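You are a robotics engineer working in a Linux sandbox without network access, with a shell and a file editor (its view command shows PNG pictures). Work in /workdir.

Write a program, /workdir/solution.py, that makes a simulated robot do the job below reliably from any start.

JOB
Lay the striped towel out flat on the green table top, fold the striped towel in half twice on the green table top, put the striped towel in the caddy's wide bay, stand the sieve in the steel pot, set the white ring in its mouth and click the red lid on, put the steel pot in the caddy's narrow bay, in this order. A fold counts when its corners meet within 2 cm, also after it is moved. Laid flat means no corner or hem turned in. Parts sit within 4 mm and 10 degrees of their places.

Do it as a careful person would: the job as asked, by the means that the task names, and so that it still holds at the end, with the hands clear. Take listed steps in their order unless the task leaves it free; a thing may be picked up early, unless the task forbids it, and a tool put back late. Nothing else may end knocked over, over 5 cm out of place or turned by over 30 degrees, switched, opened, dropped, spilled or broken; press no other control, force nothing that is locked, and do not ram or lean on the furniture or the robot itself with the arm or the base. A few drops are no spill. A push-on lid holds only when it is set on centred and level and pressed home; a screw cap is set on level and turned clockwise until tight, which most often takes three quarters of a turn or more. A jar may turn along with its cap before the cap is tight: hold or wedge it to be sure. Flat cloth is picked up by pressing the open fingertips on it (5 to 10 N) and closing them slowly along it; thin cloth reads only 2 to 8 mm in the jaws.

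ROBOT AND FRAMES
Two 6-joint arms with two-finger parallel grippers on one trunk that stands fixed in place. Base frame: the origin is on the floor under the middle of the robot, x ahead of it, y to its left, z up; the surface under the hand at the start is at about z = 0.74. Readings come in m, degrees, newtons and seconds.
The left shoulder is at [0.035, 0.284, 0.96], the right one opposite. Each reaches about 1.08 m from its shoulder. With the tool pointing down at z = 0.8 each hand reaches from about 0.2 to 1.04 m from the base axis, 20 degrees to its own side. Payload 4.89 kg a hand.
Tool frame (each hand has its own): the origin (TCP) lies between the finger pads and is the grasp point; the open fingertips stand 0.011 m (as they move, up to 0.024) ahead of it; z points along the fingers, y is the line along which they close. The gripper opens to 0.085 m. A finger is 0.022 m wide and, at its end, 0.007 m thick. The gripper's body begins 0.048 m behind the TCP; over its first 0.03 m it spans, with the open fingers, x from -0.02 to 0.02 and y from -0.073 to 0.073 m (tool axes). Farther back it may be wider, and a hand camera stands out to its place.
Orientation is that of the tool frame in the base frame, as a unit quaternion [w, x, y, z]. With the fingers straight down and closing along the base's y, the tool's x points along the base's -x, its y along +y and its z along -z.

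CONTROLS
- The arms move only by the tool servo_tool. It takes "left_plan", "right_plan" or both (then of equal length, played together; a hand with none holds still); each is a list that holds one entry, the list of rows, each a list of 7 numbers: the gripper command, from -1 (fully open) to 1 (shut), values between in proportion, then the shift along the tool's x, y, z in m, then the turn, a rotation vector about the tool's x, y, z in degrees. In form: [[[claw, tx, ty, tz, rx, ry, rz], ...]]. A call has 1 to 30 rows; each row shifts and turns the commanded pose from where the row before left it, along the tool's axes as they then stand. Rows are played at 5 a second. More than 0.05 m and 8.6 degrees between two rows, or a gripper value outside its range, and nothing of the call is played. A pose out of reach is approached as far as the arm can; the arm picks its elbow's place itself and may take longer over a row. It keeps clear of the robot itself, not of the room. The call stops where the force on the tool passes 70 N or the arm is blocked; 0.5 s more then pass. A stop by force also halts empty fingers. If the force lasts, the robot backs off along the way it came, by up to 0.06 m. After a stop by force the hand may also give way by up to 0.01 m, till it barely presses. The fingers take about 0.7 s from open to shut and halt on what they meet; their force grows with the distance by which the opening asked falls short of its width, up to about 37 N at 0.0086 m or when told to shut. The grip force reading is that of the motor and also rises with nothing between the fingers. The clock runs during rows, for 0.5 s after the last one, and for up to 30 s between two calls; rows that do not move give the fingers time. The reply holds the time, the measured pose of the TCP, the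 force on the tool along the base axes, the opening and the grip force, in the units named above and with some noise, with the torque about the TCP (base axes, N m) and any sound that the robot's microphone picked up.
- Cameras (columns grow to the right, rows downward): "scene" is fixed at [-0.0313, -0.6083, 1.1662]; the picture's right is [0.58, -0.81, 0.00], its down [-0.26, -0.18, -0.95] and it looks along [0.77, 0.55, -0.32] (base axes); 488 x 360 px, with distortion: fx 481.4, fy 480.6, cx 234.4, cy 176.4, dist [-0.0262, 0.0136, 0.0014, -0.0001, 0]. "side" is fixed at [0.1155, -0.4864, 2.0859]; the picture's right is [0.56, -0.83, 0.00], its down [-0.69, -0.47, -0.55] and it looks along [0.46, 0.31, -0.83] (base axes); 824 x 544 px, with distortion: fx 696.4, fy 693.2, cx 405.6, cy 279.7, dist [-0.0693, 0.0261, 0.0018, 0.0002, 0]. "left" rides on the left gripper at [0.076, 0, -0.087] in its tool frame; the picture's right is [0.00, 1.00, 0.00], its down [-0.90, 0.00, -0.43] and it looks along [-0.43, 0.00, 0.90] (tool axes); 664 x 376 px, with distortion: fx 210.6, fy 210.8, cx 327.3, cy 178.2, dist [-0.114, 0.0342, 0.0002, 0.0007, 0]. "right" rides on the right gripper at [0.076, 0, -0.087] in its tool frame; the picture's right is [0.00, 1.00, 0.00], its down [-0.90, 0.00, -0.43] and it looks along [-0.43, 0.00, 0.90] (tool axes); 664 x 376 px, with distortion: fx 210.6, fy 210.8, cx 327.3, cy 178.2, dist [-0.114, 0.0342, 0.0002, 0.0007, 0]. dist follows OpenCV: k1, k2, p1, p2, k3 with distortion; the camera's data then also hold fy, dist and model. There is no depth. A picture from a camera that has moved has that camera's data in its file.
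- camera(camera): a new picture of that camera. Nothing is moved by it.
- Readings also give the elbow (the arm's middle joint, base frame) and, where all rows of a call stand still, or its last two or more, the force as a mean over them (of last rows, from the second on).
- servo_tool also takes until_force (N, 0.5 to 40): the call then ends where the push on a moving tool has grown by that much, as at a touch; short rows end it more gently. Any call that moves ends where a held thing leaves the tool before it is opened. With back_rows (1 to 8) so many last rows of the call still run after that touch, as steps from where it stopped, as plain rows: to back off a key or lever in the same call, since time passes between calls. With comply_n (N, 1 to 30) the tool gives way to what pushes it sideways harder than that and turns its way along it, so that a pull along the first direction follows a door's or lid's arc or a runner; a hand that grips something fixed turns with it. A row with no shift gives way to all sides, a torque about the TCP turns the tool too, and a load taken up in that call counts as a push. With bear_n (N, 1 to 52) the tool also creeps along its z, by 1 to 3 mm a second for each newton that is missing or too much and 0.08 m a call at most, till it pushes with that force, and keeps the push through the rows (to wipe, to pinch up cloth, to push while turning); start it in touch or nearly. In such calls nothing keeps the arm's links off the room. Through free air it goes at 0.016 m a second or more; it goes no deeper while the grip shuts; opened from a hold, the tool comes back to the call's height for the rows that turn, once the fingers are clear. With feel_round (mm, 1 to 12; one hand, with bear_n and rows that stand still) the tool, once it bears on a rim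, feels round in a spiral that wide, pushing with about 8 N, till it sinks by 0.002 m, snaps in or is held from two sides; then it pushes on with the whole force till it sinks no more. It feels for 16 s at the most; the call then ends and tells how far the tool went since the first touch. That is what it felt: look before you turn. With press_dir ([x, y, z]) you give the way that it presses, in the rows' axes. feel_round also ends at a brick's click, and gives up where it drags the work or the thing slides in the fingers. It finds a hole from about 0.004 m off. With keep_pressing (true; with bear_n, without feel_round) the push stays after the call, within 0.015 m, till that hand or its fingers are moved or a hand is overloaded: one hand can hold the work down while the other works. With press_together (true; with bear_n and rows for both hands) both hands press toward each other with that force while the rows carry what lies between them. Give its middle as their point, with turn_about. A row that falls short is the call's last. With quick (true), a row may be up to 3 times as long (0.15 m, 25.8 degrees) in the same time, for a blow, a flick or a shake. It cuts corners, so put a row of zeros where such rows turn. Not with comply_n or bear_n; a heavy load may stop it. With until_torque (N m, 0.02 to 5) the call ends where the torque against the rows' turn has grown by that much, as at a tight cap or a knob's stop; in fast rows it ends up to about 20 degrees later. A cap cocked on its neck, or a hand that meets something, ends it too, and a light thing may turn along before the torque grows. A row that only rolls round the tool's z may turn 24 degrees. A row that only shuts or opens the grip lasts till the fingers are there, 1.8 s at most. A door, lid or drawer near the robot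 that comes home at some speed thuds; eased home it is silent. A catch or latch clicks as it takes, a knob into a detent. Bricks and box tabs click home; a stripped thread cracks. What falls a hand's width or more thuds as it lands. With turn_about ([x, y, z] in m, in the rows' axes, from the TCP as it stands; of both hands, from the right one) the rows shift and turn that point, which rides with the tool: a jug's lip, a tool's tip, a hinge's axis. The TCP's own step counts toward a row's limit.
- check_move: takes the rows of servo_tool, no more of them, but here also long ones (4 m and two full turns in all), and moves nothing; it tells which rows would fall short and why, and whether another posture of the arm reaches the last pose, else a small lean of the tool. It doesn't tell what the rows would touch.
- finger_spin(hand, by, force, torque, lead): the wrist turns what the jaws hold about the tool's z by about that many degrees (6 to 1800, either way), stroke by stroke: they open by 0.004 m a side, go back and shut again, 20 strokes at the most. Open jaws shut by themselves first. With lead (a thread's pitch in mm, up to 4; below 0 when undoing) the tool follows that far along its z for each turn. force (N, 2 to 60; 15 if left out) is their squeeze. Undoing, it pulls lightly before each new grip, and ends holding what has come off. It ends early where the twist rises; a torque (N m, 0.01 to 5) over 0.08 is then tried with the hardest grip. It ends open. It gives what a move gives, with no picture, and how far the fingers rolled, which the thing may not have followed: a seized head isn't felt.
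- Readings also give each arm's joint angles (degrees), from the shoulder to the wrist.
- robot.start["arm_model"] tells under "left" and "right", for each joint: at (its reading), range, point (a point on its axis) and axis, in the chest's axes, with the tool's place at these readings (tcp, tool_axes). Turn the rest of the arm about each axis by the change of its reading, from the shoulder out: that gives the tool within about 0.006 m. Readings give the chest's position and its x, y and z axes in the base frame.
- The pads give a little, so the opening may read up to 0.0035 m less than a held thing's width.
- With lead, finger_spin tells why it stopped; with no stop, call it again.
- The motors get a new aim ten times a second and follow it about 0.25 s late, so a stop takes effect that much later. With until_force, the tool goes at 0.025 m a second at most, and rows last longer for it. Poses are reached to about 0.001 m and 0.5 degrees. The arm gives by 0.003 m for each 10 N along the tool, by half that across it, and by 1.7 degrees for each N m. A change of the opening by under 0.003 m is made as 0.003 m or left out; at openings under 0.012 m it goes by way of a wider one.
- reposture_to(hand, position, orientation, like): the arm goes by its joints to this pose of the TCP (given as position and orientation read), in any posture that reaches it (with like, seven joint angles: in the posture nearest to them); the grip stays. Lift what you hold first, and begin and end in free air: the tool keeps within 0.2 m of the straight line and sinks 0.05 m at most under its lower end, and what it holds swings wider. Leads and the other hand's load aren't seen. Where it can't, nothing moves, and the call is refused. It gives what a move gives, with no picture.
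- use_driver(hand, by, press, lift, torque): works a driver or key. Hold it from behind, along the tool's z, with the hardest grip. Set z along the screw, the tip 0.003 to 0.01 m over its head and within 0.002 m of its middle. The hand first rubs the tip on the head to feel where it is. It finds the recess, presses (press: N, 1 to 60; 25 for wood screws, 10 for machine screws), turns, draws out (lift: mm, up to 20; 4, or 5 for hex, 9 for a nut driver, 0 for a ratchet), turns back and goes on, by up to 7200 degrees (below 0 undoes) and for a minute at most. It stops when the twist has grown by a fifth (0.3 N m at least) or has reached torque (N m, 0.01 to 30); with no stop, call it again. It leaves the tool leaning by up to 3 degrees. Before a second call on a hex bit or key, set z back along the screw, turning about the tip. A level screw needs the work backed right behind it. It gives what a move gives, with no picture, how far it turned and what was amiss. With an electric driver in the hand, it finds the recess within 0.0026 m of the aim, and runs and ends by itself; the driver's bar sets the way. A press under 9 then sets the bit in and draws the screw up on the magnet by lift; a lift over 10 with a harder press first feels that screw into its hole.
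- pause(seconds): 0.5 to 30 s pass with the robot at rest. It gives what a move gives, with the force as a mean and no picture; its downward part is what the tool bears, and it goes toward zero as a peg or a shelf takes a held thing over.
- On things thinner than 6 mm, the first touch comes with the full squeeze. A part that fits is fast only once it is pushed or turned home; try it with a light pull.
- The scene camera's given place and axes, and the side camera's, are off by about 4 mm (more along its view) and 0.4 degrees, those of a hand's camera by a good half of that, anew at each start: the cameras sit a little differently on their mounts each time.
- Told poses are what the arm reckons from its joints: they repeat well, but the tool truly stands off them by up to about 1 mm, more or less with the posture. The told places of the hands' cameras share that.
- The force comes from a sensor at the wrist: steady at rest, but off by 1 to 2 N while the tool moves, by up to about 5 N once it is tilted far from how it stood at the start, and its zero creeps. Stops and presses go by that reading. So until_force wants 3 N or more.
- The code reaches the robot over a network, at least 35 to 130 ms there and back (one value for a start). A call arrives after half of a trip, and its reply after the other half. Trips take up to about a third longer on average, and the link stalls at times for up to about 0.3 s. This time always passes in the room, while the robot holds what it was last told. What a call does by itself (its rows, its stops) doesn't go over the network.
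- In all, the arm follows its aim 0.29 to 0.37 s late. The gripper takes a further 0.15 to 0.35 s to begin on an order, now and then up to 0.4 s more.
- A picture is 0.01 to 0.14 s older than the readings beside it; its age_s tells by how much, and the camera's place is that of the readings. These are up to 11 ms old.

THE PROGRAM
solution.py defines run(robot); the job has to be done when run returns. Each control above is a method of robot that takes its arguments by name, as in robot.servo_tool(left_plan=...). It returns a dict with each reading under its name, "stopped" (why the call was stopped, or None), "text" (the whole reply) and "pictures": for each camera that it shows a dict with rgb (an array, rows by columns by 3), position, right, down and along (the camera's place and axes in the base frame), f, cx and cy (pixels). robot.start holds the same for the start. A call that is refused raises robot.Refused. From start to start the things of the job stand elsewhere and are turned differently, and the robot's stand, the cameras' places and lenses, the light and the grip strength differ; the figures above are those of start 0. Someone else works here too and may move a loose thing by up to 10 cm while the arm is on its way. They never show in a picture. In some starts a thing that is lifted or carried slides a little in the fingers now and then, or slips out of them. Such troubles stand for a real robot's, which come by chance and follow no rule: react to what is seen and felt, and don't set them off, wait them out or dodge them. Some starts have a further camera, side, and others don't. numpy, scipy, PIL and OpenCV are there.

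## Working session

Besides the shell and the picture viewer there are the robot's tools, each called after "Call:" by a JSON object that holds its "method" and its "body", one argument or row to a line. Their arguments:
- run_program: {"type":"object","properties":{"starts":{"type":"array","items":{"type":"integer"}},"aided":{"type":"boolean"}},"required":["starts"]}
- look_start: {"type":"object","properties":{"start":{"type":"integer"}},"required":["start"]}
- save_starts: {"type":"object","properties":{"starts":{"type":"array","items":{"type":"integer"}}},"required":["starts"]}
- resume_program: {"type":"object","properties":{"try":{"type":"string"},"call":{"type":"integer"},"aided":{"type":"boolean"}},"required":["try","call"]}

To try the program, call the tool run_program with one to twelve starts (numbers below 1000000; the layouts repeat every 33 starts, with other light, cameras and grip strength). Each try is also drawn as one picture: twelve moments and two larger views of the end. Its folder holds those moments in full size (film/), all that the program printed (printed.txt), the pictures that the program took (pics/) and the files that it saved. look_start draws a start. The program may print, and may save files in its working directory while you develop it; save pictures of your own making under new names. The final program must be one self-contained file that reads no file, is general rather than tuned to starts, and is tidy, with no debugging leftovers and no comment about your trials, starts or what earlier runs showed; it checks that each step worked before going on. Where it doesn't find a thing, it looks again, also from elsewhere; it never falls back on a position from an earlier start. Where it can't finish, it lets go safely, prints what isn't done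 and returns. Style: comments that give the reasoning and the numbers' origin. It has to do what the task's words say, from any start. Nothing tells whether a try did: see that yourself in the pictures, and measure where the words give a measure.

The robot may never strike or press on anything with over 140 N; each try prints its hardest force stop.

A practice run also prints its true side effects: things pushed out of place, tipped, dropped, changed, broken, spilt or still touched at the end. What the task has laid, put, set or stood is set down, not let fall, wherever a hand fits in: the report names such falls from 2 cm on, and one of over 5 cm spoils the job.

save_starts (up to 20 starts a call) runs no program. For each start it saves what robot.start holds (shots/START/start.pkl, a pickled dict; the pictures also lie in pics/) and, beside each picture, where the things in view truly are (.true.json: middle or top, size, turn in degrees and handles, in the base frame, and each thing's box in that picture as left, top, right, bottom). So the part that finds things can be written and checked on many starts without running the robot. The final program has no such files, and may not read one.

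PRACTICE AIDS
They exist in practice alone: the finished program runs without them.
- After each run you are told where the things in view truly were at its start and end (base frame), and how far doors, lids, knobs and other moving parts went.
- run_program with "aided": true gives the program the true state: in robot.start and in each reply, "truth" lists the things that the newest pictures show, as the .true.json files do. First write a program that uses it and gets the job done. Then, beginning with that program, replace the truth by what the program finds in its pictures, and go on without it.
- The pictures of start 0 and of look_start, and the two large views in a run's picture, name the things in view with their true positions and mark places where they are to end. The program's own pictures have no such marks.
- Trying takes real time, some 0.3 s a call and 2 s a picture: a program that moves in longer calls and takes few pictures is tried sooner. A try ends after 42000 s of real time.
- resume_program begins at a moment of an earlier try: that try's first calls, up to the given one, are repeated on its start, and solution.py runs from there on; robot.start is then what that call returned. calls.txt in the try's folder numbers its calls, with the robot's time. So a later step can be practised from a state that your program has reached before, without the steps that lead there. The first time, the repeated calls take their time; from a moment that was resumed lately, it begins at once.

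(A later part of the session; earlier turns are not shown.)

```bash
cd /workdir; cat src/y_main.py src/z_debug.py; cat dev/story.py dev/offs.py dev/track.py dev/bay.py dev/stage.py dev/pick2.py dev/seq.py dev/l.sh dev/build.py
```

```text
# ----------------------------------------------------------------------------------------------
# The job
# ----------------------------------------------------------------------------------------------

def run(robot):
    VAR.update(variant())  #DBG
    arms = Arms(robot)
    pot = PotJob(arms)
    towel = TowelJob(arms, pot.find_caddy)
    steps = [("folding the towel and putting it in the wide bay", towel.do, towel.put_down),
             ("putting the pot together", pot.assemble, pot.let_go),
             ("putting the pot in the narrow bay", pot.stow, pot.let_go)]
    for done, (_, step, let_go) in enumerate(steps):
        try:
            step()
        except (Trouble, robot.Refused) as trouble:
            print(f"Stopped, as {trouble}. Not done:", "; ".join(name for name, *_ in steps[done:]))
            log('TROUBLE', trouble)  #DBG
            let_go()
            break
    else:
        print("The job is done.")
        log('DONE')  #DBG
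    towel.park(*HANDS)
def draw_towel(t, corners=(), label='', marks=(), box=(0.58,1.14,-0.14,0.58), k=1.0):
    v=t.view; im=v.rgb[:,:,::-1].copy(); im[~v.seen]//=3
    im=cv2.resize(im,None,fx=k,fy=k,interpolation=cv2.INTER_CUBIC)
    P=lambda xy:(int(round(((xy[1]-v.origin[1])/v.cell+.5)*k-.5)),int(round(((xy[0]-v.origin[0])/v.cell+.5)*k-.5)))
    if t.found:
        cv2.polylines(im,[np.array([P(p) for p in t.rim])],True,(255,0,255),1)
        for c in corners:
            cv2.line(im,P(c.xy),P(c.xy+0.03*c.short),(0,0,255),1); cv2.line(im,P(c.xy),P(c.xy+0.05*c.long),(0,255,255),1)
            cv2.putText(im,f'{c.score:.2f}',P(c.xy-0.02*c.inward-[0,0.02]),0,0.35,(0,0,0),1)
    for m in marks: cv2.circle(im,P(m),3,(0,0,255),1)
    a=P((box[0],box[2])); b=P((box[1],box[3])); im=im[max(a[1],0):b[1],max(a[0],0):b[0]].copy()
    cv2.putText(im,label,(3,12),0,0.4,(0,0,0),3); cv2.putText(im,label,(3,12),0,0.4,(0,255,255),1)
    return im


import time as _time, os as _os, json as _json
np.set_printoptions(precision=4, suppress=True, linewidth=200)
_DBG = {'n': 0, 't': 0.0, 'k': 0, 'quiet': False}
RESUME = False
VAR = {}
def log(*a):
    if _DBG['quiet']: return
    with open('log.txt', 'a') as f:
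        print(*[np.round(x, 4).tolist() if isinstance(x, (np.ndarray, np.floating, float)) else x for x in a], file=f)
def dbg_call(arms, what, hands):
    r = arms.reply; _DBG['n'] += 1
    extra = [l for l in r['text'].split('\n') if not l.startswith(('left_', 'right_', 'chest', 'time_s')) and 'joints allow' not in l]
    log(f"[{_DBG['n']}] t={r['time_s']} +{r['time_s']-_DBG['t']:.1f} {what}", *[f"| {h[0]} {r[h+'_position']} e={np.round(1000*(arms.pose(h)[0]-arms.aim[h][0]),1).tolist()} F={np.round(arms.force(h),1).tolist()} w={r[h+'_gripper_width']}" for h in hands], *(['!!', r['stopped']] if r['stopped'] else []), *extra)
    _DBG['t'] = r['time_s']
    if r['time_s'] > VAR.get('limit', 1e9): VAR['limit'] = 1e9; raise Trouble('dev time limit')
def dbg_picture(camera, r):
    _DBG['n'] += 1; log(f"[{_DBG['n']}] cam {camera}")
    _DBG['truth'] = {x['name']: x for x in r.get('truth', [])}
    for x in r.get('truth', []):
        if 'towel' in x['name'] and not _DBG.get('notowel'):
            c = np.array(x['own_corners']); d = lambda i, j: round(1000*dist(c[i], c[j]))
            log('   TRUE', c, 'open', x['lies_open'], 'top', x['top_z'], 'd01,23,03,12,02,13', [d(0,1), d(2,3), d(0,3), d(1,2), d(0,2), d(1,3)])
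def dbg_truth(arms):
    if 'truth' in arms.robot.start: arms.picture('scene')
def dbg_towel(t, name=''):
    _DBG['k'] += 1
    tr = _DBG.get('truth', {}).get('striped towel')
    cv2.imwrite(f"v{_DBG['n']:03d}.png", draw_towel(t, t.corners() if t.found else (), f"{_DBG['n']} {t.area/0.108:.2f}" if t.found else '', marks=tr['own_corners'] if tr else (), k=1.5))
_PN = {'sieve': 'brass sieve', 'ring': 'splash ring', 'lid': 'washer lid', 'pot': 'steel pot'}
def dbg_part(part, xy):
    t = _DBG.get('truth', {}).get(_PN[part.name])
    if t: log('   PART', part.name, 'err mm', np.round(1000*(xy - t['centre'][:2]), 1))
def dbg_parts(arms):
    if 'truth' not in arms.robot.start: return
    arms.picture('right')
    for k, n in _PN.items():
        t = _DBG['truth'].get(n)
        if t: log('   TRUE', k, t['centre'], t['tilt'], t['foot_top_z'])
def dbg_pics(arms, cams):
    for c in cams:
        try: arms.picture(c)
        except Exception as e: log('nocam', c)
def dbg_corner(view, cloth, guess, corner, bare):
    tr = _DBG.get('truth', {}).get('striped towel')
    im = view.rgb[:, :, ::-1].copy(); k = 2
    im = cv2.resize(im, None, fx=k, fy=k, interpolation=cv2.INTER_CUBIC)
    P = lambda xy: (int(round(((xy[1]-view.origin[1])/view.cell+.5)*k-.5)), int(round(((xy[0]-view.origin[0])/view.cell+.5)*k-.5)))
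    cv2.polylines(im, [np.array([P(p) for p in view.place(outline(cloth))])], True, (255, 0, 255), 1)
    cv2.circle(im, P(corner), 5, (0, 255, 255), 1)
    err = ''
    if tr:
        for c in tr['own_corners']: cv2.circle(im, P(c), 3, (0, 0, 255), 1)
        err = np.round(1000*min((corner - c[:2] for c in tr['own_corners']), key=np.linalg.norm))
    log('   corner', corner, 'vs guess', np.round(1000*(corner-guess)), 'vs true', err, 'bare', bare)
    cv2.imwrite(f"c{_DBG['n']:03d}.png", im)
def variant():
    import fcntl
    try:
        with open('/tmp/ctr','r+') as f:
            fcntl.flock(f,fcntl.LOCK_EX); v=int(f.read()); f.seek(0); f.write(str(v+1))
        out=_json.load(open('/tmp/var.json')); out=out[v%len(out)]
    except Exception: out={}
    log(out); return out
# story.py RUN [starts]: one compact line of events per start
import sys,glob,re,ast,numpy as np
run=sys.argv[1]
for d in sorted(glob.glob(f'runs/{run}_start*'),key=lambda d:int(d.split('start')[-1])):
    s=d.split('start')[-1]
    if sys.argv[2:] and s not in sys.argv[2:]: continue
    out=[];t=0;dd=None;shape=None;n=0
    for l in open(d+'/log.txt'):
        w=l.split()
        if not w: continue
        m=re.match(r'\[(\d+)\] t=([\d.]+)',l)
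        if m:
            t=float(m[2]);n=m[1]
            if 'left the tool' in l: out.append('slip')
            if 'out of reach' in l: out.append('REACH')
            if re.search('blocked|70 N|force on the tool',l): out.append('BLOCK')
        if l.startswith('{') and 'redo' in l: out.append('(redo)')
        m=re.search(r'd01,23,03,12,02,13 (\[.*\])',l)
        if m: dd=ast.literal_eval(m[1])
        if w[0]=='hang': out.append('H')
        if w[0]=='hem': out.append('f' if w[1]=='faces' else 'p')
        if w[0]=='fetch': out.append('FETCH')
        if w[0]=='edge': out.append('e')
        if w[0]=='FLAT': out.append(f'\n     FLAT[{n}]@{t:.0f}')
        if w[0]=='FOLD1': out.append(f'F1[{n}]{dd[:2] if dd else ""}')
        if w[0]=='TURNED': out.append('T')
        if w[0] in('FOLD2','TURNED2','STOWED'): out.append(f'{w[0]}[{n}]({max(dd) if dd else ""})'+(w[1] if w[0]=='STOWED' else ''))
        if w[0] in('DONE','TROUBLE'): out.append(l.strip()+f'@{t:.0f}')
    print(s,' '.join(out))
# offs.py RUN : signed corner offsets (mm) at each stage
import sys,glob,re,numpy as np,ast
np.set_printoptions(linewidth=200,suppress=True)
def stages(d):
    last=None; out=[]; var=None
    for l in open(d+'/log.txt'):
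        if l.startswith('{'): var=ast.literal_eval(l)
        m=re.match(r'\s+TRUE (\[\[.*?\]\])',l)
        if m: last=np.array(ast.literal_eval(m[1]))
        w=l.split()[0] if l.split() else ''
        if w in('FLAT','FOLD1','TURNED','FOLD2','TURNED2','STOWED'): out.append((w,last,l))
    return var,out
if __name__=='__main__':
  for run in sys.argv[1:]:
    for d in sorted(glob.glob(f'runs/{run}_start*'),key=lambda d:int(d.split('start')[-1])):
        var,st=stages(d); S={w:c for w,c,l in st}
        if 'FOLD1' not in S: continue
        f=S['FLAT']; o=np.argsort(f[:,0]); near=sorted(o[:2],key=lambda i:f[i,1]); far=sorted(o[2:],key=lambda i:f[i,1])
        # layers after fold 2, bottom to top: far-left, near-left, near-right, far-right
        order=[far[1],near[1],near[0],far[0]]
        c=S['FOLD1']; r=lambda v:np.round(1000*v).astype(int).tolist()
        s=f"{d.split('start')[-1]:>3} {' '.join(str(var.get(k)) for k in var if k not in('rounds',))} | F1 R {r(c[near[0]]-c[far[0]])} L {r(c[near[1]]-c[far[1]])} hemlen n/f {r(np.array([np.linalg.norm(f[near[0]]-f[near[1]]),np.linalg.norm(f[far[0]]-f[far[1]])]))}"
        for w in('FOLD2','STOWED'):
            if w in S:
                c=S[w][order]; D=np.linalg.norm(c[:,None]-c,axis=-1).max()
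                s+=f"\n        {w} {[r(x-c[0]) for x in c[1:]]} z0 {r(c[0,2]-0.74)} max {r(D)}"
        print(s)
# track.py RUN FROM TO : corner offsets at every picture between two marks
import sys,glob,re,numpy as np,ast
sys.path.insert(0,'dev'); from offs import stages
run,a,b=sys.argv[1:4]
for d in sorted(glob.glob(f'runs/{run}_start*'),key=lambda d:int(d.split('start')[-1])):
    if sys.argv[4:] and d.split('start')[-1] not in sys.argv[4:]: continue
    var,st=stages(d); S={w:c for w,c,l in st}
    if a not in S: continue
    f=S['FLAT']; o=np.argsort(f[:,0]); near=sorted(o[:2],key=lambda i:f[i,1]); far=sorted(o[2:],key=lambda i:f[i,1]); order=[far[1],near[1],near[0],far[0]]
    r=lambda v:np.round(1000*v).astype(int).tolist()
    print(d,var.get('stow')); on=False; prev=None; n=''
    for l in open(d+'/log.txt'):
        if l.startswith(a): on=True
        if l.startswith(b): break
        m=re.match(r'\[(\d+)\] cam',l)
        if m: n=m[1]
        m=re.match(r'\s+TRUE (\[\[.*?\]\])',l)
        if m and on and m[1]!=prev:
            prev=m[1]; c=np.array(ast.literal_eval(m[1]))[order]
            print('  ',n,r(c[0]),[r(x-c[0]) for x in c[1:]],'max',r(np.linalg.norm(c[:,None]-c,axis=-1).max()))
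import sys,re,ast; sys.path.insert(0,'dev'); from util import *
from offs import stages
g=load_src('a_geom.py','b_move.py','c_see.py','d_towel.py','e_parts_see.py','z_debug.py'); g['log']=lambda *a:print('   ',*[np.round(x,3) if isinstance(x,(np.ndarray,float)) else x for x in a],end='')
run=sys.argv[1]
for d in sorted(glob.glob(f'runs/{run}_start*'),key=lambda d:int(d.split('start')[-1])):
    var,st=stages(d); S={w:c for w,c,l in st}
    if 'FOLD2' not in S: continue
    f=S['FLAT']; o=np.argsort(f[:,0]); near=sorted(o[:2],key=lambda i:f[i,1]); far=sorted(o[2:],key=lambda i:f[i,1]); order=[far[1],near[1],near[0],far[0]]
    pics=sorted(glob.glob(f'{d}/pics/*.png'),key=lambda f:int(os.path.basename(f).split('_')[0])); pics=[p for p in pics if not os.path.basename(p).startswith('000')]
    k=0
    for l in open(d+'/log.txt'):
        if re.match(r'\[\d+\] cam (\w+)',l): k+=1
        m=re.match(r'\s+TRUE (\[\[.*?\]\])',l)
        if m: c=np.array(ast.literal_eval(m[1]))[order]
        w=l.split()[0]
        if w in('FOLD2','TURNED2','STOWED'):
            t=g['Towel'](g['Map'](loadpic(pics[k-1]),0.748+0.005*(w=='STOWED')))
            if not t.found: continue
            print(d.split('start')[-1],w,end=''); ok=t.shaped(4); u=t.open_end(); r=c[:,:2]@u
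            print('  ',ok,'true recess',round(1000*(r.max()-r[3])),'over',round(1000*(r[3]-r.min())))
# stage.py RUN cols scale MARK[,MARK..] [starts] : the top view logged just before each mark, with true corners
import sys,glob,cv2,re,os,numpy as np
sys.path.insert(0,'dev'); from util import tile
run,cols,sc,marks=sys.argv[1],int(sys.argv[2]),float(sys.argv[3]),sys.argv[4].split(',')
box=[float(x) for x in os.environ.get('BOX','0.58,1.06,-0.1,0.46').split(',')]
ims=[]
for d in sorted(glob.glob(f'runs/{run}_start*'),key=lambda d:int(d.split('start')[-1])):
    s=d.split('start')[-1]
    if sys.argv[5:] and s not in sys.argv[5:]: continue
    n=None
    for l in open(d+'/log.txt'):
        m=re.match(r'\[(\d+)\] cam',l)
        if m: n=int(m[1])
        if l.split()[0] in marks and os.path.exists(f'{d}/v{n:03d}.png'):
            im=cv2.imread(f'{d}/v{n:03d}.png'); k=750
            im=im[int((box[0]-0.58)*k):int((box[1]-0.58)*k),int((box[2]+0.14)*k):int((box[3]+0.14)*k)]
            im=cv2.resize(im,None,fx=sc,fy=sc,interpolation=cv2.INTER_CUBIC); cv2.putText(im,s+' '+l.split()[0],(3,im.shape[0]-5),0,0.5,(0,255,255),1); ims.append(im)
cv2.imwrite('dev/m.png',tile(ims,cols))
import cv2,numpy as np,sys,glob,os,re
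sys.path.insert(0,'dev'); from util import tile
# pick2.py RUN cols scale MARK occurrence offsets(comma; pictures counted from the mark, negative = before) [starts]
run,cols,sc,mark,occ,offs=sys.argv[1],int(sys.argv[2]),float(sys.argv[3]),sys.argv[4],int(sys.argv[5]),[int(x) for x in sys.argv[6].split(',')]
crop=[int(x) for x in os.environ.get('CROP','110,270,230,430').split(',')]
ims=[]
for d in sorted(glob.glob(f'runs/{run}_start*'),key=lambda d:int(d.split('start')[-1])):
    s=d.split('start')[-1]
    if sys.argv[7:] and s not in sys.argv[7:]: continue
    pics=sorted(glob.glob(f'{d}/pics/*.png'),key=lambda f:int(os.path.basename(f).split('_')[0])); pics=[p for p in pics if not os.path.basename(p).startswith('000')]
    k=0; hits=[]
    for l in open(f'{d}/log.txt'):
        if re.match(mark,l): hits.append(k)
        if re.match(r'\[\d+\] cam (\w+)',l): k+=1
    if not -len(hits)<=occ<len(hits): continue
    for o in offs:
        if hits[occ]+o>=len(pics): continue
        f=pics[hits[occ]+o]; im=cv2.imread(f)
        im=im[crop[0]:crop[1],crop[2]:crop[3]] if im.shape[1]==664 else cv2.resize(im,(crop[3]-crop[2],crop[1]-crop[0]),interpolation=cv2.INTER_AREA)
        im=cv2.resize(im,None,fx=sc,fy=sc,interpolation=cv2.INTER_CUBIC); cv2.putText(im,s+' '+os.path.basename(f)[:-4],(4,14),0,0.45,(0,255,255),1); ims.append(im)
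cv2.imwrite('dev/m.png',tile(ims,cols))
import sys,glob,cv2,numpy as np
sys.path.insert(0,'dev'); from util import tile
sc=float(sys.argv[1]); cols=int(sys.argv[2]); rows=[]
for d in sys.argv[3:]:
    ims=[]
    for f in sorted(glob.glob(f'runs/{d}/v*.png')):
        im=cv2.resize(cv2.imread(f),None,fx=sc,fy=sc,interpolation=cv2.INTER_AREA)
        cv2.putText(im,d.split('start')[-1],(im.shape[1]-45,14),0,0.45,(255,255,255),1); ims.append(im)
    if ims: rows.append(tile(ims,cols))
cv2.imwrite('dev/m.png',np.vstack(rows))
#!/bin/bash
grep -v "\] cam " runs/$1/log.txt | sed 's/ e=\[[^]]*\]//g; s/; the commanded.*//; s/ stops so far.*//; s/the force on the tool changed by as much as was asked/FORCE/; s/{.quick.: [A-Za-z]*}//' | cut -c1-${2:-200}
import sys,re
final='final' in sys.argv
main=[a for a in sys.argv[1:] if a.endswith('.py')] or ['src/y_main.py']
import glob
parts=sorted(f for f in glob.glob('/workdir/src/[0a-x]_*.py'))+main+([] if final else ['/workdir/src/z_debug.py'])
s=''
for f in parts:
    t=open(f).read()
    if final: t=''.join(l for l in t.splitlines(True) if not l.rstrip().endswith('#DBG'))
    s+=t.rstrip('\n')+'\n\n\n'
s=s.rstrip('\n')+'\n'
compile(s,'solution.py','exec'); open('/workdir/solution.py','w').write(s); print(len(s.splitlines()),'lines')
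```

```bash
cd /workdir; python3 dev/story.py 025; cat src/a_geom.py | head -60; cat src/b_move.py
```

```text
198 H p BLOCK f e 
     FLAT[46]@100 e F1[70][12, 28] T e FOLD2[96](20) TURNED2[104](18) e STOWED[125](12)True BLOCK BLOCK BLOCK BLOCK DONE@329
200 H p BLOCK 
     FLAT[28]@64 e F1[52][11, 4] T e FOLD2[80](21) TURNED2[88](21) e STOWED[109](24)False BLOCK FETCH H BLOCK H BLOCK p BLOCK f e 
     FLAT[185]@357 e F1[209][11, 6] T e FOLD2[235](5) TURNED2[243](6) e STOWED[264](18)False BLOCK FETCH H BLOCK H BLOCK p BLOCK H BLOCK f e 
     FLAT[356]@688 e F1[380][5, 6] T e FOLD2[408](9) TURNED2[416](9) e TROUBLE dev time limit@800
203 H p 
     FLAT[26]@66 e F1[50][8, 7] T e FOLD2[76](30) H BLOCK f e 
     FLAT[110]@203 e F1[134][5, 9] T e FOLD2[158](11) TURNED2[166](12) e STOWED[187](29)True BLOCK BLOCK BLOCK BLOCK BLOCK BLOCK DONE@440
205 H REACH H BLOCK p f e 
     FLAT[57]@118 e F1[81][5, 4] T e FOLD2[105](17) TURNED2[113](16) e STOWED[136](18)True BLOCK BLOCK BLOCK BLOCK DONE@361
208 H H p BLOCK f e 
     FLAT[56]@120 e F1[80][12, 6] T e FOLD2[104](20) TURNED2[112](19) e STOWED[133](16)True BLOCK BLOCK BLOCK BLOCK DONE@368
211 (redo) H H p BLOCK 
     FLAT[38]@84 e F1[62][9, 6] T e FOLD2[88](17) TURNED2[96](18) e STOWED[117](25)False BLOCK FETCH H BLOCK p 
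     FLAT[154]@300 e F1[178][5, 12] T e FOLD2[204](19) TURNED2[212](18) e STOWED[233](17)True BLOCK BLOCK BLOCK BLOCK DONE@529
212 H p p p 
     FLAT[46]@108 e F1[70][13, 12] T e FOLD2[98](23) H p BLOCK 
     FLAT[123]@240 e F1[147][2, 19] T e FOLD2[173](20) H p BLOCK f e 
     FLAT[217]@402 e F1[241][28, 9] T e FOLD2[267](49) TURNED2[275](51) e STOWED[296](52)True BLOCK BLOCK BLOCK BLOCK DONE@651
213 H p BLOCK f e 
     FLAT[46]@98 e F1[70][17, 9] T e FOLD2[96](20) TURNED2[104](18) e e e STOWED[165](17)False H BLOCK p p BLOCK f e 
     FLAT[219]@418 e F1[243][12, 5] T e FOLD2[267](17) H H H H BLOCK p BLOCK p p BLOCK H f e 
     FLAT[372]@736 e F1[396][6, 5] T e TROUBLE dev time limit@802
215 H p BLOCK f e 
     FLAT[48]@98 e F1[72][8, 11] T e FOLD2[98](12) TURNED2[106](12) e STOWED[127](18)False BLOCK FETCH H BLOCK p BLOCK p BLOCK f e 
     FLAT[195]@379 e F1[219][30, 62] H p p BLOCK f e p H p 
     FLAT[295]@581 e F1[319][21, 21] T e FOLD2[345](22) TURNED2[353](22) e STOWED[374](31)False BLOCK FETCH H p slip p TROUBLE dev time limit@802
217 (redo) H BLOCK p BLOCK p BLOCK H p 
     FLAT[65]@160 e F1[89][7, 8] T e FOLD2[117](9) TURNED2[125](8) TURNED2[131](12) TURNED2[137](12) e STOWED[158](66)True BLOCK FETCH H BLOCK f e f e 
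     FLAT[225]@448 e F1[249][9, 4] T e FOLD2[277](13) TURNED2[285](11) TURNED2[291](12) TURNED2[297](12) REACH e REACH REACH REACH REACH STOWED[314](14)False H H BLOCK H p BLOCK p BLOCK p BLOCK H BLOCK TROUBLE dev time limit@802
218 (redo) H p BLOCK 
     FLAT[27]@66 e F1[51][3, 5] T e FOLD2[75](17) TURNED2[83](16) e STOWED[104](9)True BLOCK FETCH H BLOCK p slip H slip H H BLOCK p p BLOCK f e H H p BLOCK p BLOCK f e f e 
     FLAT[316]@703 e F1[340][4, 4] T e FOLD2[364](16) TURNED2[372](15) TROUBLE dev time limit@802
219 H BLOCK p BLOCK p f e 
     FLAT[58]@119 e F1[82][12, 9] T e FOLD2[106](16) TURNED2[114](15) e STOWED[137](18)False BLOCK FETCH H BLOCK p BLOCK 
     FLAT[172]@327 e F1[196][10, 6] T e FOLD2[220](12) TURNED2[228](9) e STOWED[249](13)True BLOCK BLOCK BLOCK BLOCK BLOCK DONE@567
import cv2
import numpy as np
from scipy.spatial.transform import Rotation

# ----------------------------------------------------------------------------------------------
# Geometry. Lengths are in m, angles in degrees, all in the base frame.
# ----------------------------------------------------------------------------------------------

HANDS = ("left", "right")
TABLE_Z = 0.74                     # given with the task; every contact with the top is made by force
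UP = np.array([0.0, 0.0, 1.0])
DOWN = np.diag([-1.0, 1.0, -1.0])  # fingers down, closing along y, camera on the robot's side
OPEN = 0.085

# From the arm model: where each arm's first axis meets shoulder height, the sideways offset of the
# wrist, the two wrist links (the second with the hand), the upper arm and the forearm.
ARM_BASE = {"left": np.array([0.06, 0.42, 0.96]), "right": np.array([0.06, -0.42, 0.96])}
WRIST_OFFSET, WRIST_LINK, HAND_LENGTH = 0.127, 0.1, 0.242
UPPER_ARM, FOREARM = 0.425, 0.392
ARM_SPAN = 0.805                   # keeps the elbow some 20 degrees short of straight


class Trouble(Exception):
    """A step can't be finished; the text says what is amiss."""


def unit(v):
    v = np.asarray(v, float)
    return v / max(np.linalg.norm(v), 1e-9)


def dist(a, b):
    return float(np.linalg.norm(np.asarray(a, float) - np.asarray(b, float)))


def heading(deg):
    return np.array([np.cos(np.radians(deg)), np.sin(np.radians(deg))])


def bearing(v):
    return float(np.degrees(np.arctan2(v[1], v[0])))


def across(v):
    """v turned a quarter turn anticlockwise."""
    return np.array([-v[1], v[0]])


def wrap(deg, period=360.0):
    return (deg + period / 2) % period - period / 2


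def at(xy, z):
    return np.array([xy[0], xy[1], z], float)


def turn(axis, deg):
    return Rotation.from_rotvec(unit(axis) * np.radians(deg)).as_matrix()


# ----------------------------------------------------------------------------------------------
# Moving
# ----------------------------------------------------------------------------------------------

class To:
    """A waypoint. What is left out stays as it is; `rows` is the least time, in fifths of a second."""

    def __init__(self, p=None, axes=None, opening=None, rows=1):
        self.p, self.axes, self.opening, self.rows = p, axes, opening, rows


class Arms:
    """Turns waypoints in the base frame into servo_tool's rows and keeps the latest readings."""

    def __init__(self, robot):
        self.robot, self.reply = robot, robot.start
        self.aim = {h: self.pose(h) for h in HANDS}
        self.opening = {h: min(OPEN, self.width(h)) for h in HANDS}
        self.opening = {h: 0.0 if self.reply[h + '_gripper_force'] > 20 else self.opening[h] for h in HANDS}  #DBG

    def pose(self, hand):
        w, x, y, z = self.reply[hand + "_orientation"]
        return np.array(self.reply[hand + "_position"]), Rotation.from_quat([x, y, z, w]).as_matrix()

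    def width(self, hand):
        return self.reply[hand + "_gripper_width"]

    def force(self, hand):
        return np.array(self.reply.get(hand + "_mean force", self.reply[hand + "_ft_force"]))

    def heard(self):
        return " ".join(line for line in self.reply["text"].splitlines() if line.startswith("heard"))

    def picture(self, camera):
        reply = self.robot.camera(camera=camera)
        dbg_picture(camera, reply)  #DBG
        return reply["pictures"][camera]

    def pause(self, seconds=0.5):
        self.reply = self.robot.pause(seconds=seconds)
        dbg_call(self, 'pause', HANDS)  #DBG

    def rows(self, ways, quick):
        """The rows for {hand: [To, ...]}, with the hands' legs in step; the aims go along with them.

        Tilt and yaw are blended apart, which keeps the wrist off its stop, and wherever a pose on the
        way would be out of reach the hand leans until it isn't.
        """
        # A little under servo_tool's limits of 0.05 m and 8.6 degrees a row; quick rows may be longer.
        step, swing = (0.09, 20.0) if quick else (0.045, 8.3)
        rows = {h: [] for h in ways}

        def play(goals):
            spins = {h: Rotation.from_matrix(self.aim[h][1].T @ g[1]).as_rotvec(degrees=True) for h, g in goals.items()}
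            count = max(1, int(np.ceil(max(dist(s, 0) for s in spins.values()) / swing)))
            for hand, (p, axes, opening) in goals.items():
                shift, now = (p - self.aim[hand][0]) / count, self.aim[hand][1]
                for width in np.linspace(self.opening[hand], opening, count + 1)[1:]:
                    claw = np.clip(1 - 2 * width / OPEN, -1, 1)
                    rows[hand].append([float(v) for v in (claw, *(now.T @ shift), *(spins[hand] / count))])
                    now = now @ Rotation.from_rotvec(spins[hand] / count, degrees=True).as_matrix()
                self.aim[hand], self.opening[hand] = (p, axes), opening

        for i in range(max(map(len, ways.values()))):
            legs, count = {}, 1
            for hand, way in ways.items():
                to = way[i] if i < len(way) else To()
                start = (*self.aim[hand], self.opening[hand])
                end = [old if new is None else np.asarray(new, float) for old, new in zip(start, (to.p, to.axes, to.opening))]
                legs[hand] = [np.hstack([p, *tilt_and_yaw(hand, p, axes), width]) for p, axes, width in (start, end)]
                change = legs[hand][1] - legs[hand][0]
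                twist = np.hypot(np.degrees(dist(change[3:6], 0)), change[6])
                count = max(count, to.rows, int(np.ceil(max(dist(change[:3], 0) / step, 1.1 * twist / swing))))
            for part in np.linspace(0, 1, count + 1)[1:]:
                goals = {}
                for hand, (start, end) in legs.items():
                    x = start + part * (end - start)
                    axes = Rotation.from_rotvec(x[3:6]).as_matrix() @ hand_axes(x[6])
                    goals[hand] = x[:3], within_reach(hand, x[:3], axes, spare=0.006), x[7]
                play(goals)
        return rows

    def move(self, ways, **options):
        """Plays {hand: [To, ...]}. True if nothing cut the move short."""
        rows = self.rows(ways, options.get("quick"))
        whole = True
        for first in range(0, len(next(iter(rows.values()))), 30):
            plans = {h + "_plan": [r[first:first + 30]] for h, r in rows.items()}
            self.reply = self.robot.servo_tool(**plans, **options)
            dbg_call(self, f'{len(next(iter(plans.values()))[0])} rows {options or ""}', ways)  #DBG
            if self.reply["stopped"] or "out of reach" in self.reply["text"]:
                whole = False
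                break
        for hand in ways:
            # Rows go on from the robot's last aim, not from the reading, so the aim is only taken
            # from the reading where the two have parted by more than the arm's lag.
            p, axes = self.pose(hand)
            off = dist(p, self.aim[hand][0])
            twist = np.degrees(Rotation.from_matrix(axes.T @ self.aim[hand][1]).magnitude())
            if "bear_n" in options:
                self.aim[hand] = p + 0.0003 * options["bear_n"] * axes[:, 2], self.aim[hand][1]
            elif not whole or off > 0.008 or twist > 3:
                self.aim[hand] = p, axes
                whole = False
        return whole
```

```bash
cd /workdir; cat src/e_parts_see.py; ls runs | tail -15; ls runs/025_start200 | head -30
```

```text
# ----------------------------------------------------------------------------------------------
# Seeing the round parts and the caddy
# ----------------------------------------------------------------------------------------------

class Part:
    """A round part. `face` is the height of the circle that outlines it from above, `width` what
    the jaws close on, and `bite` how far the fingertips go down past its top."""

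    def __init__(self, name, radius, face, height, width, bite):
        self.name, self.radius, self.face = name, radius, face
        self.height, self.width, self.bite = height, width, bite


# Measured on the parts. The sieve is held by its knob; the ring by its 8 mm flange alone, so that
# the fingertips stay over the pot's rim.
SIEVE = Part("sieve", 0.019, 0.006, 0.049, 0.012, 0.007)
RING = Part("ring", 0.024, 0.014, 0.014, 0.048, 0.0065)
LID = Part("lid", 0.027, 0.021, 0.021, 0.054, 0.015)
POT = Part("pot", 0.024, 0.056, 0.056, 0.048, 0.025)

# The caddy's outer size, rim and floor heights, and its divider and bays as offsets from its middle.
CADDY_SIZE, CADDY_RIM, CADDY_FLOOR = 0.26, 0.032, 0.005
DIVIDER, NARROW_BAY, WIDE_BAY = 0.0525, 0.09, -0.037
WIDE_BAY_SIZE = (0.248, 0.174)

# The right hand works no further left than this, well away from the parked left one.
RIGHT_HANDS_SIDE = 0.15


def around(xy, half):
    return xy[0] - half, xy[0] + half, xy[1] - half, xy[1] + half


def band_share(view, layer, inner, outer):
    """For every place, the share of the band between two radii round it that lies on the layer."""
    n = int(view.px(outer)) + 1
    r = np.hypot(*np.mgrid[-n:n + 1, -n:n + 1]) * view.cell
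    kernel = ((r >= inner) & (r <= outer)).astype(np.float32)
    share = cv2.filter2D(layer.astype(np.float32), -1, kernel / kernel.sum(), borderType=cv2.BORDER_CONSTANT)
    return np.clip(share, 0, 1)


def spot(picture, part, foot=TABLE_Z):
    """Where a part with its foot at that height is, to about 2 mm, or None.

    It is a disc of its own size and colour. The ring is light and has a hole. The pot has a grey rim
    round whatever it mirrors. Glare may bleach the sieve's disc, but some brass always shows.
    """
    view = Map(picture, foot + part.face, around(picture["position"], 0.33), 0.0015)
    grey = view.seen & (view.green > -0.9) & (view.green < 0.55) & (np.abs(view.warm) < 0.33)
    other = view.seen & ~view.table & ~view.red
    colour, r = {SIEVE: other, POT: other, LID: view.seen & view.red, RING: grey & (view.light > -0.1)}[part], part.radius

    def share(layer, inner, outer, enough=1.0):
        return np.minimum(1, band_share(view, layer, inner, outer) / enough)

    score = share(colour, r - 0.0045, r - 0.0015) * share(~(grey if part is POT else colour), r + 0.002, r + 0.007)
    score *= share(~colour, 0, 0.45 * r, 0.3) if part is RING else share(colour, 0, 0.45 * r) ** 3
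    if part is POT:
        score *= share(grey, r - 0.003, r - 0.001)
    if part is SIEVE:
        score *= share(view.brass, 0, 0.03, 0.03)
    if part is not LID:
        score *= share(view.table, r + 0.002, r + 0.012, 0.6)
    best = np.unravel_index(score.argmax(), score.shape)
    return view.place(best) if score[best] > 0.5 else None


def centre(picture, part, xy, foot=TABLE_Z):
    """The middle of the part's outline to about 0.2 mm, in a picture from right above it.

    Along each ray the edge is where the colour has gone half the way from the part's to the table's.
    The mix of channels is about zero for any grey, so that highlights on metal don't move the edge.
    """
    mix = cv2.GaussianBlur(picture["rgb"].astype(np.float32), (0, 0), 0.5) @ np.float32(
        [1, -0.9, 0] if part is SIEVE else [0.5, -1, 0.5])
    rays = np.array([heading(a) for a in range(0, 360, 4)])
    radii = part.radius + np.linspace(-0.003, 0.004, 36)
    for _ in range(3):
        points = np.dstack([xy + rays[:, None] * radii[:, None], np.full((len(rays), len(radii)), foot + part.face)])
        profile = cv2.remap(mix, np.nan_to_num(project(picture, points)).astype(np.float32), None, cv2.INTER_LINEAR)
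        inside, outside = profile[:, :5].mean(1), profile[:, -6:].mean(1)
        step = np.maximum(inside - outside, 1e-3)
        edge = radii[0] + np.clip((profile - outside[:, None]) / step[:, None], 0, 1).mean(1) * np.ptp(radii)
        # Rays that end on the floor or on a neighbour have less contrast, and are left out.
        good = step > 0.5 * np.median(step)
        model = np.column_stack([rays, np.ones(len(rays))])
        for _ in range(3):
            fit = np.linalg.lstsq(model[good], edge[good], rcond=None)[0]
            miss = np.abs(model @ fit - edge)
            good &= miss <= 3 * np.median(miss[good]) + 1e-4
        xy = xy + fit[:2]
    log('centre', part.name, xy, fit[2], good.mean(), miss[good].std())  #DBG
    return xy


class Caddy:
    """The caddy in a picture from above it: a brown square on the table, with a divider off its middle."""

    def __init__(self, picture):
        self.picture = picture
        view = Map(picture, TABLE_Z + CADDY_RIM, (0.5, 1.26, -0.6, RIGHT_HANDS_SIDE + 0.1))
        wood = view.seen & (view.warm > 0.45) & (np.abs(view.green - 0.1) < 0.5) & view.top()
        squares = []
        for blob in blobs(grow(shrink(wood, 1), 1), 0.01 / view.cell ** 2):
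            middle, size, angle = cv2.minAreaRect(outline(blob).astype(np.float32))
            squares.append((np.abs(np.array(size) * view.cell - CADDY_SIZE).max(), middle, angle))
        miss, middle, angle = min(squares, default=(1, None, None))
        log('caddy', miss)  #DBG
        self.found = bool(squares)
        self.whole = miss < 0.012
        if not self.found:
            return
        self.centre = view.place(middle)
        offsets, along = np.meshgrid(DIVIDER + np.linspace(-0.014, 0.014, 15), np.linspace(-0.1, 0.1, 50))

        def ridge(side):
            """How strongly a light line with dark flanks runs across the caddy on that side."""
            xy = self.centre + offsets[..., None] * side + along[..., None] * across(side)
            return np.ptp(np.median(view.sample(view.light, xy), 0)) * (view.sample(wood, xy).mean() > 0.5)

        self.narrow_side = max((heading(angle + a) for a in range(0, 360, 90)), key=ridge)
        log('caddy', self.centre, self.narrow_side, np.array([ridge(heading(angle + a)) for a in range(0, 360, 90)]))  #DBG
        self.narrow_bay = self.centre + NARROW_BAY * self.narrow_side
        self.wide_bay = self.centre + WIDE_BAY * self.narrow_side

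    def holds(self, places):
        """Whether all these places are within the wide bay's walls."""
        offsets = (places - self.wide_bay) @ np.array([across(self.narrow_side), self.narrow_side]).T
        return bool((np.abs(offsets) < np.array(WIDE_BAY_SIZE) / 2 + 0.004).all())

    def rim(self):
        corners = [self.centre + CADDY_SIZE / 2 ** 0.5 * heading(bearing(self.narrow_side) + a) for a in range(45, 406, 90)]
        return np.concatenate([np.linspace(a, b, 27) for a, b in zip(corners, corners[1:])])
024_start6
024_start8
024_start9
025_start198
025_start200
025_start203
025_start205
025_start208
025_start211
025_start212
025_start213
025_start215
025_start217
025_start218
025_start219
c032.png
c044.png
c045.png
c065.png
c075.png
c093.png
c168.png
c189.png
c201.png
c202.png
c220.png
c230.png
c248.png
c341.png
c360.png
c372.png
c373.png
c393.png
c403.png
c421.png
calls.txt
film
film.png
log.txt
pics
printed.txt
solution.py
v002.png
v011.png
v020.png
```

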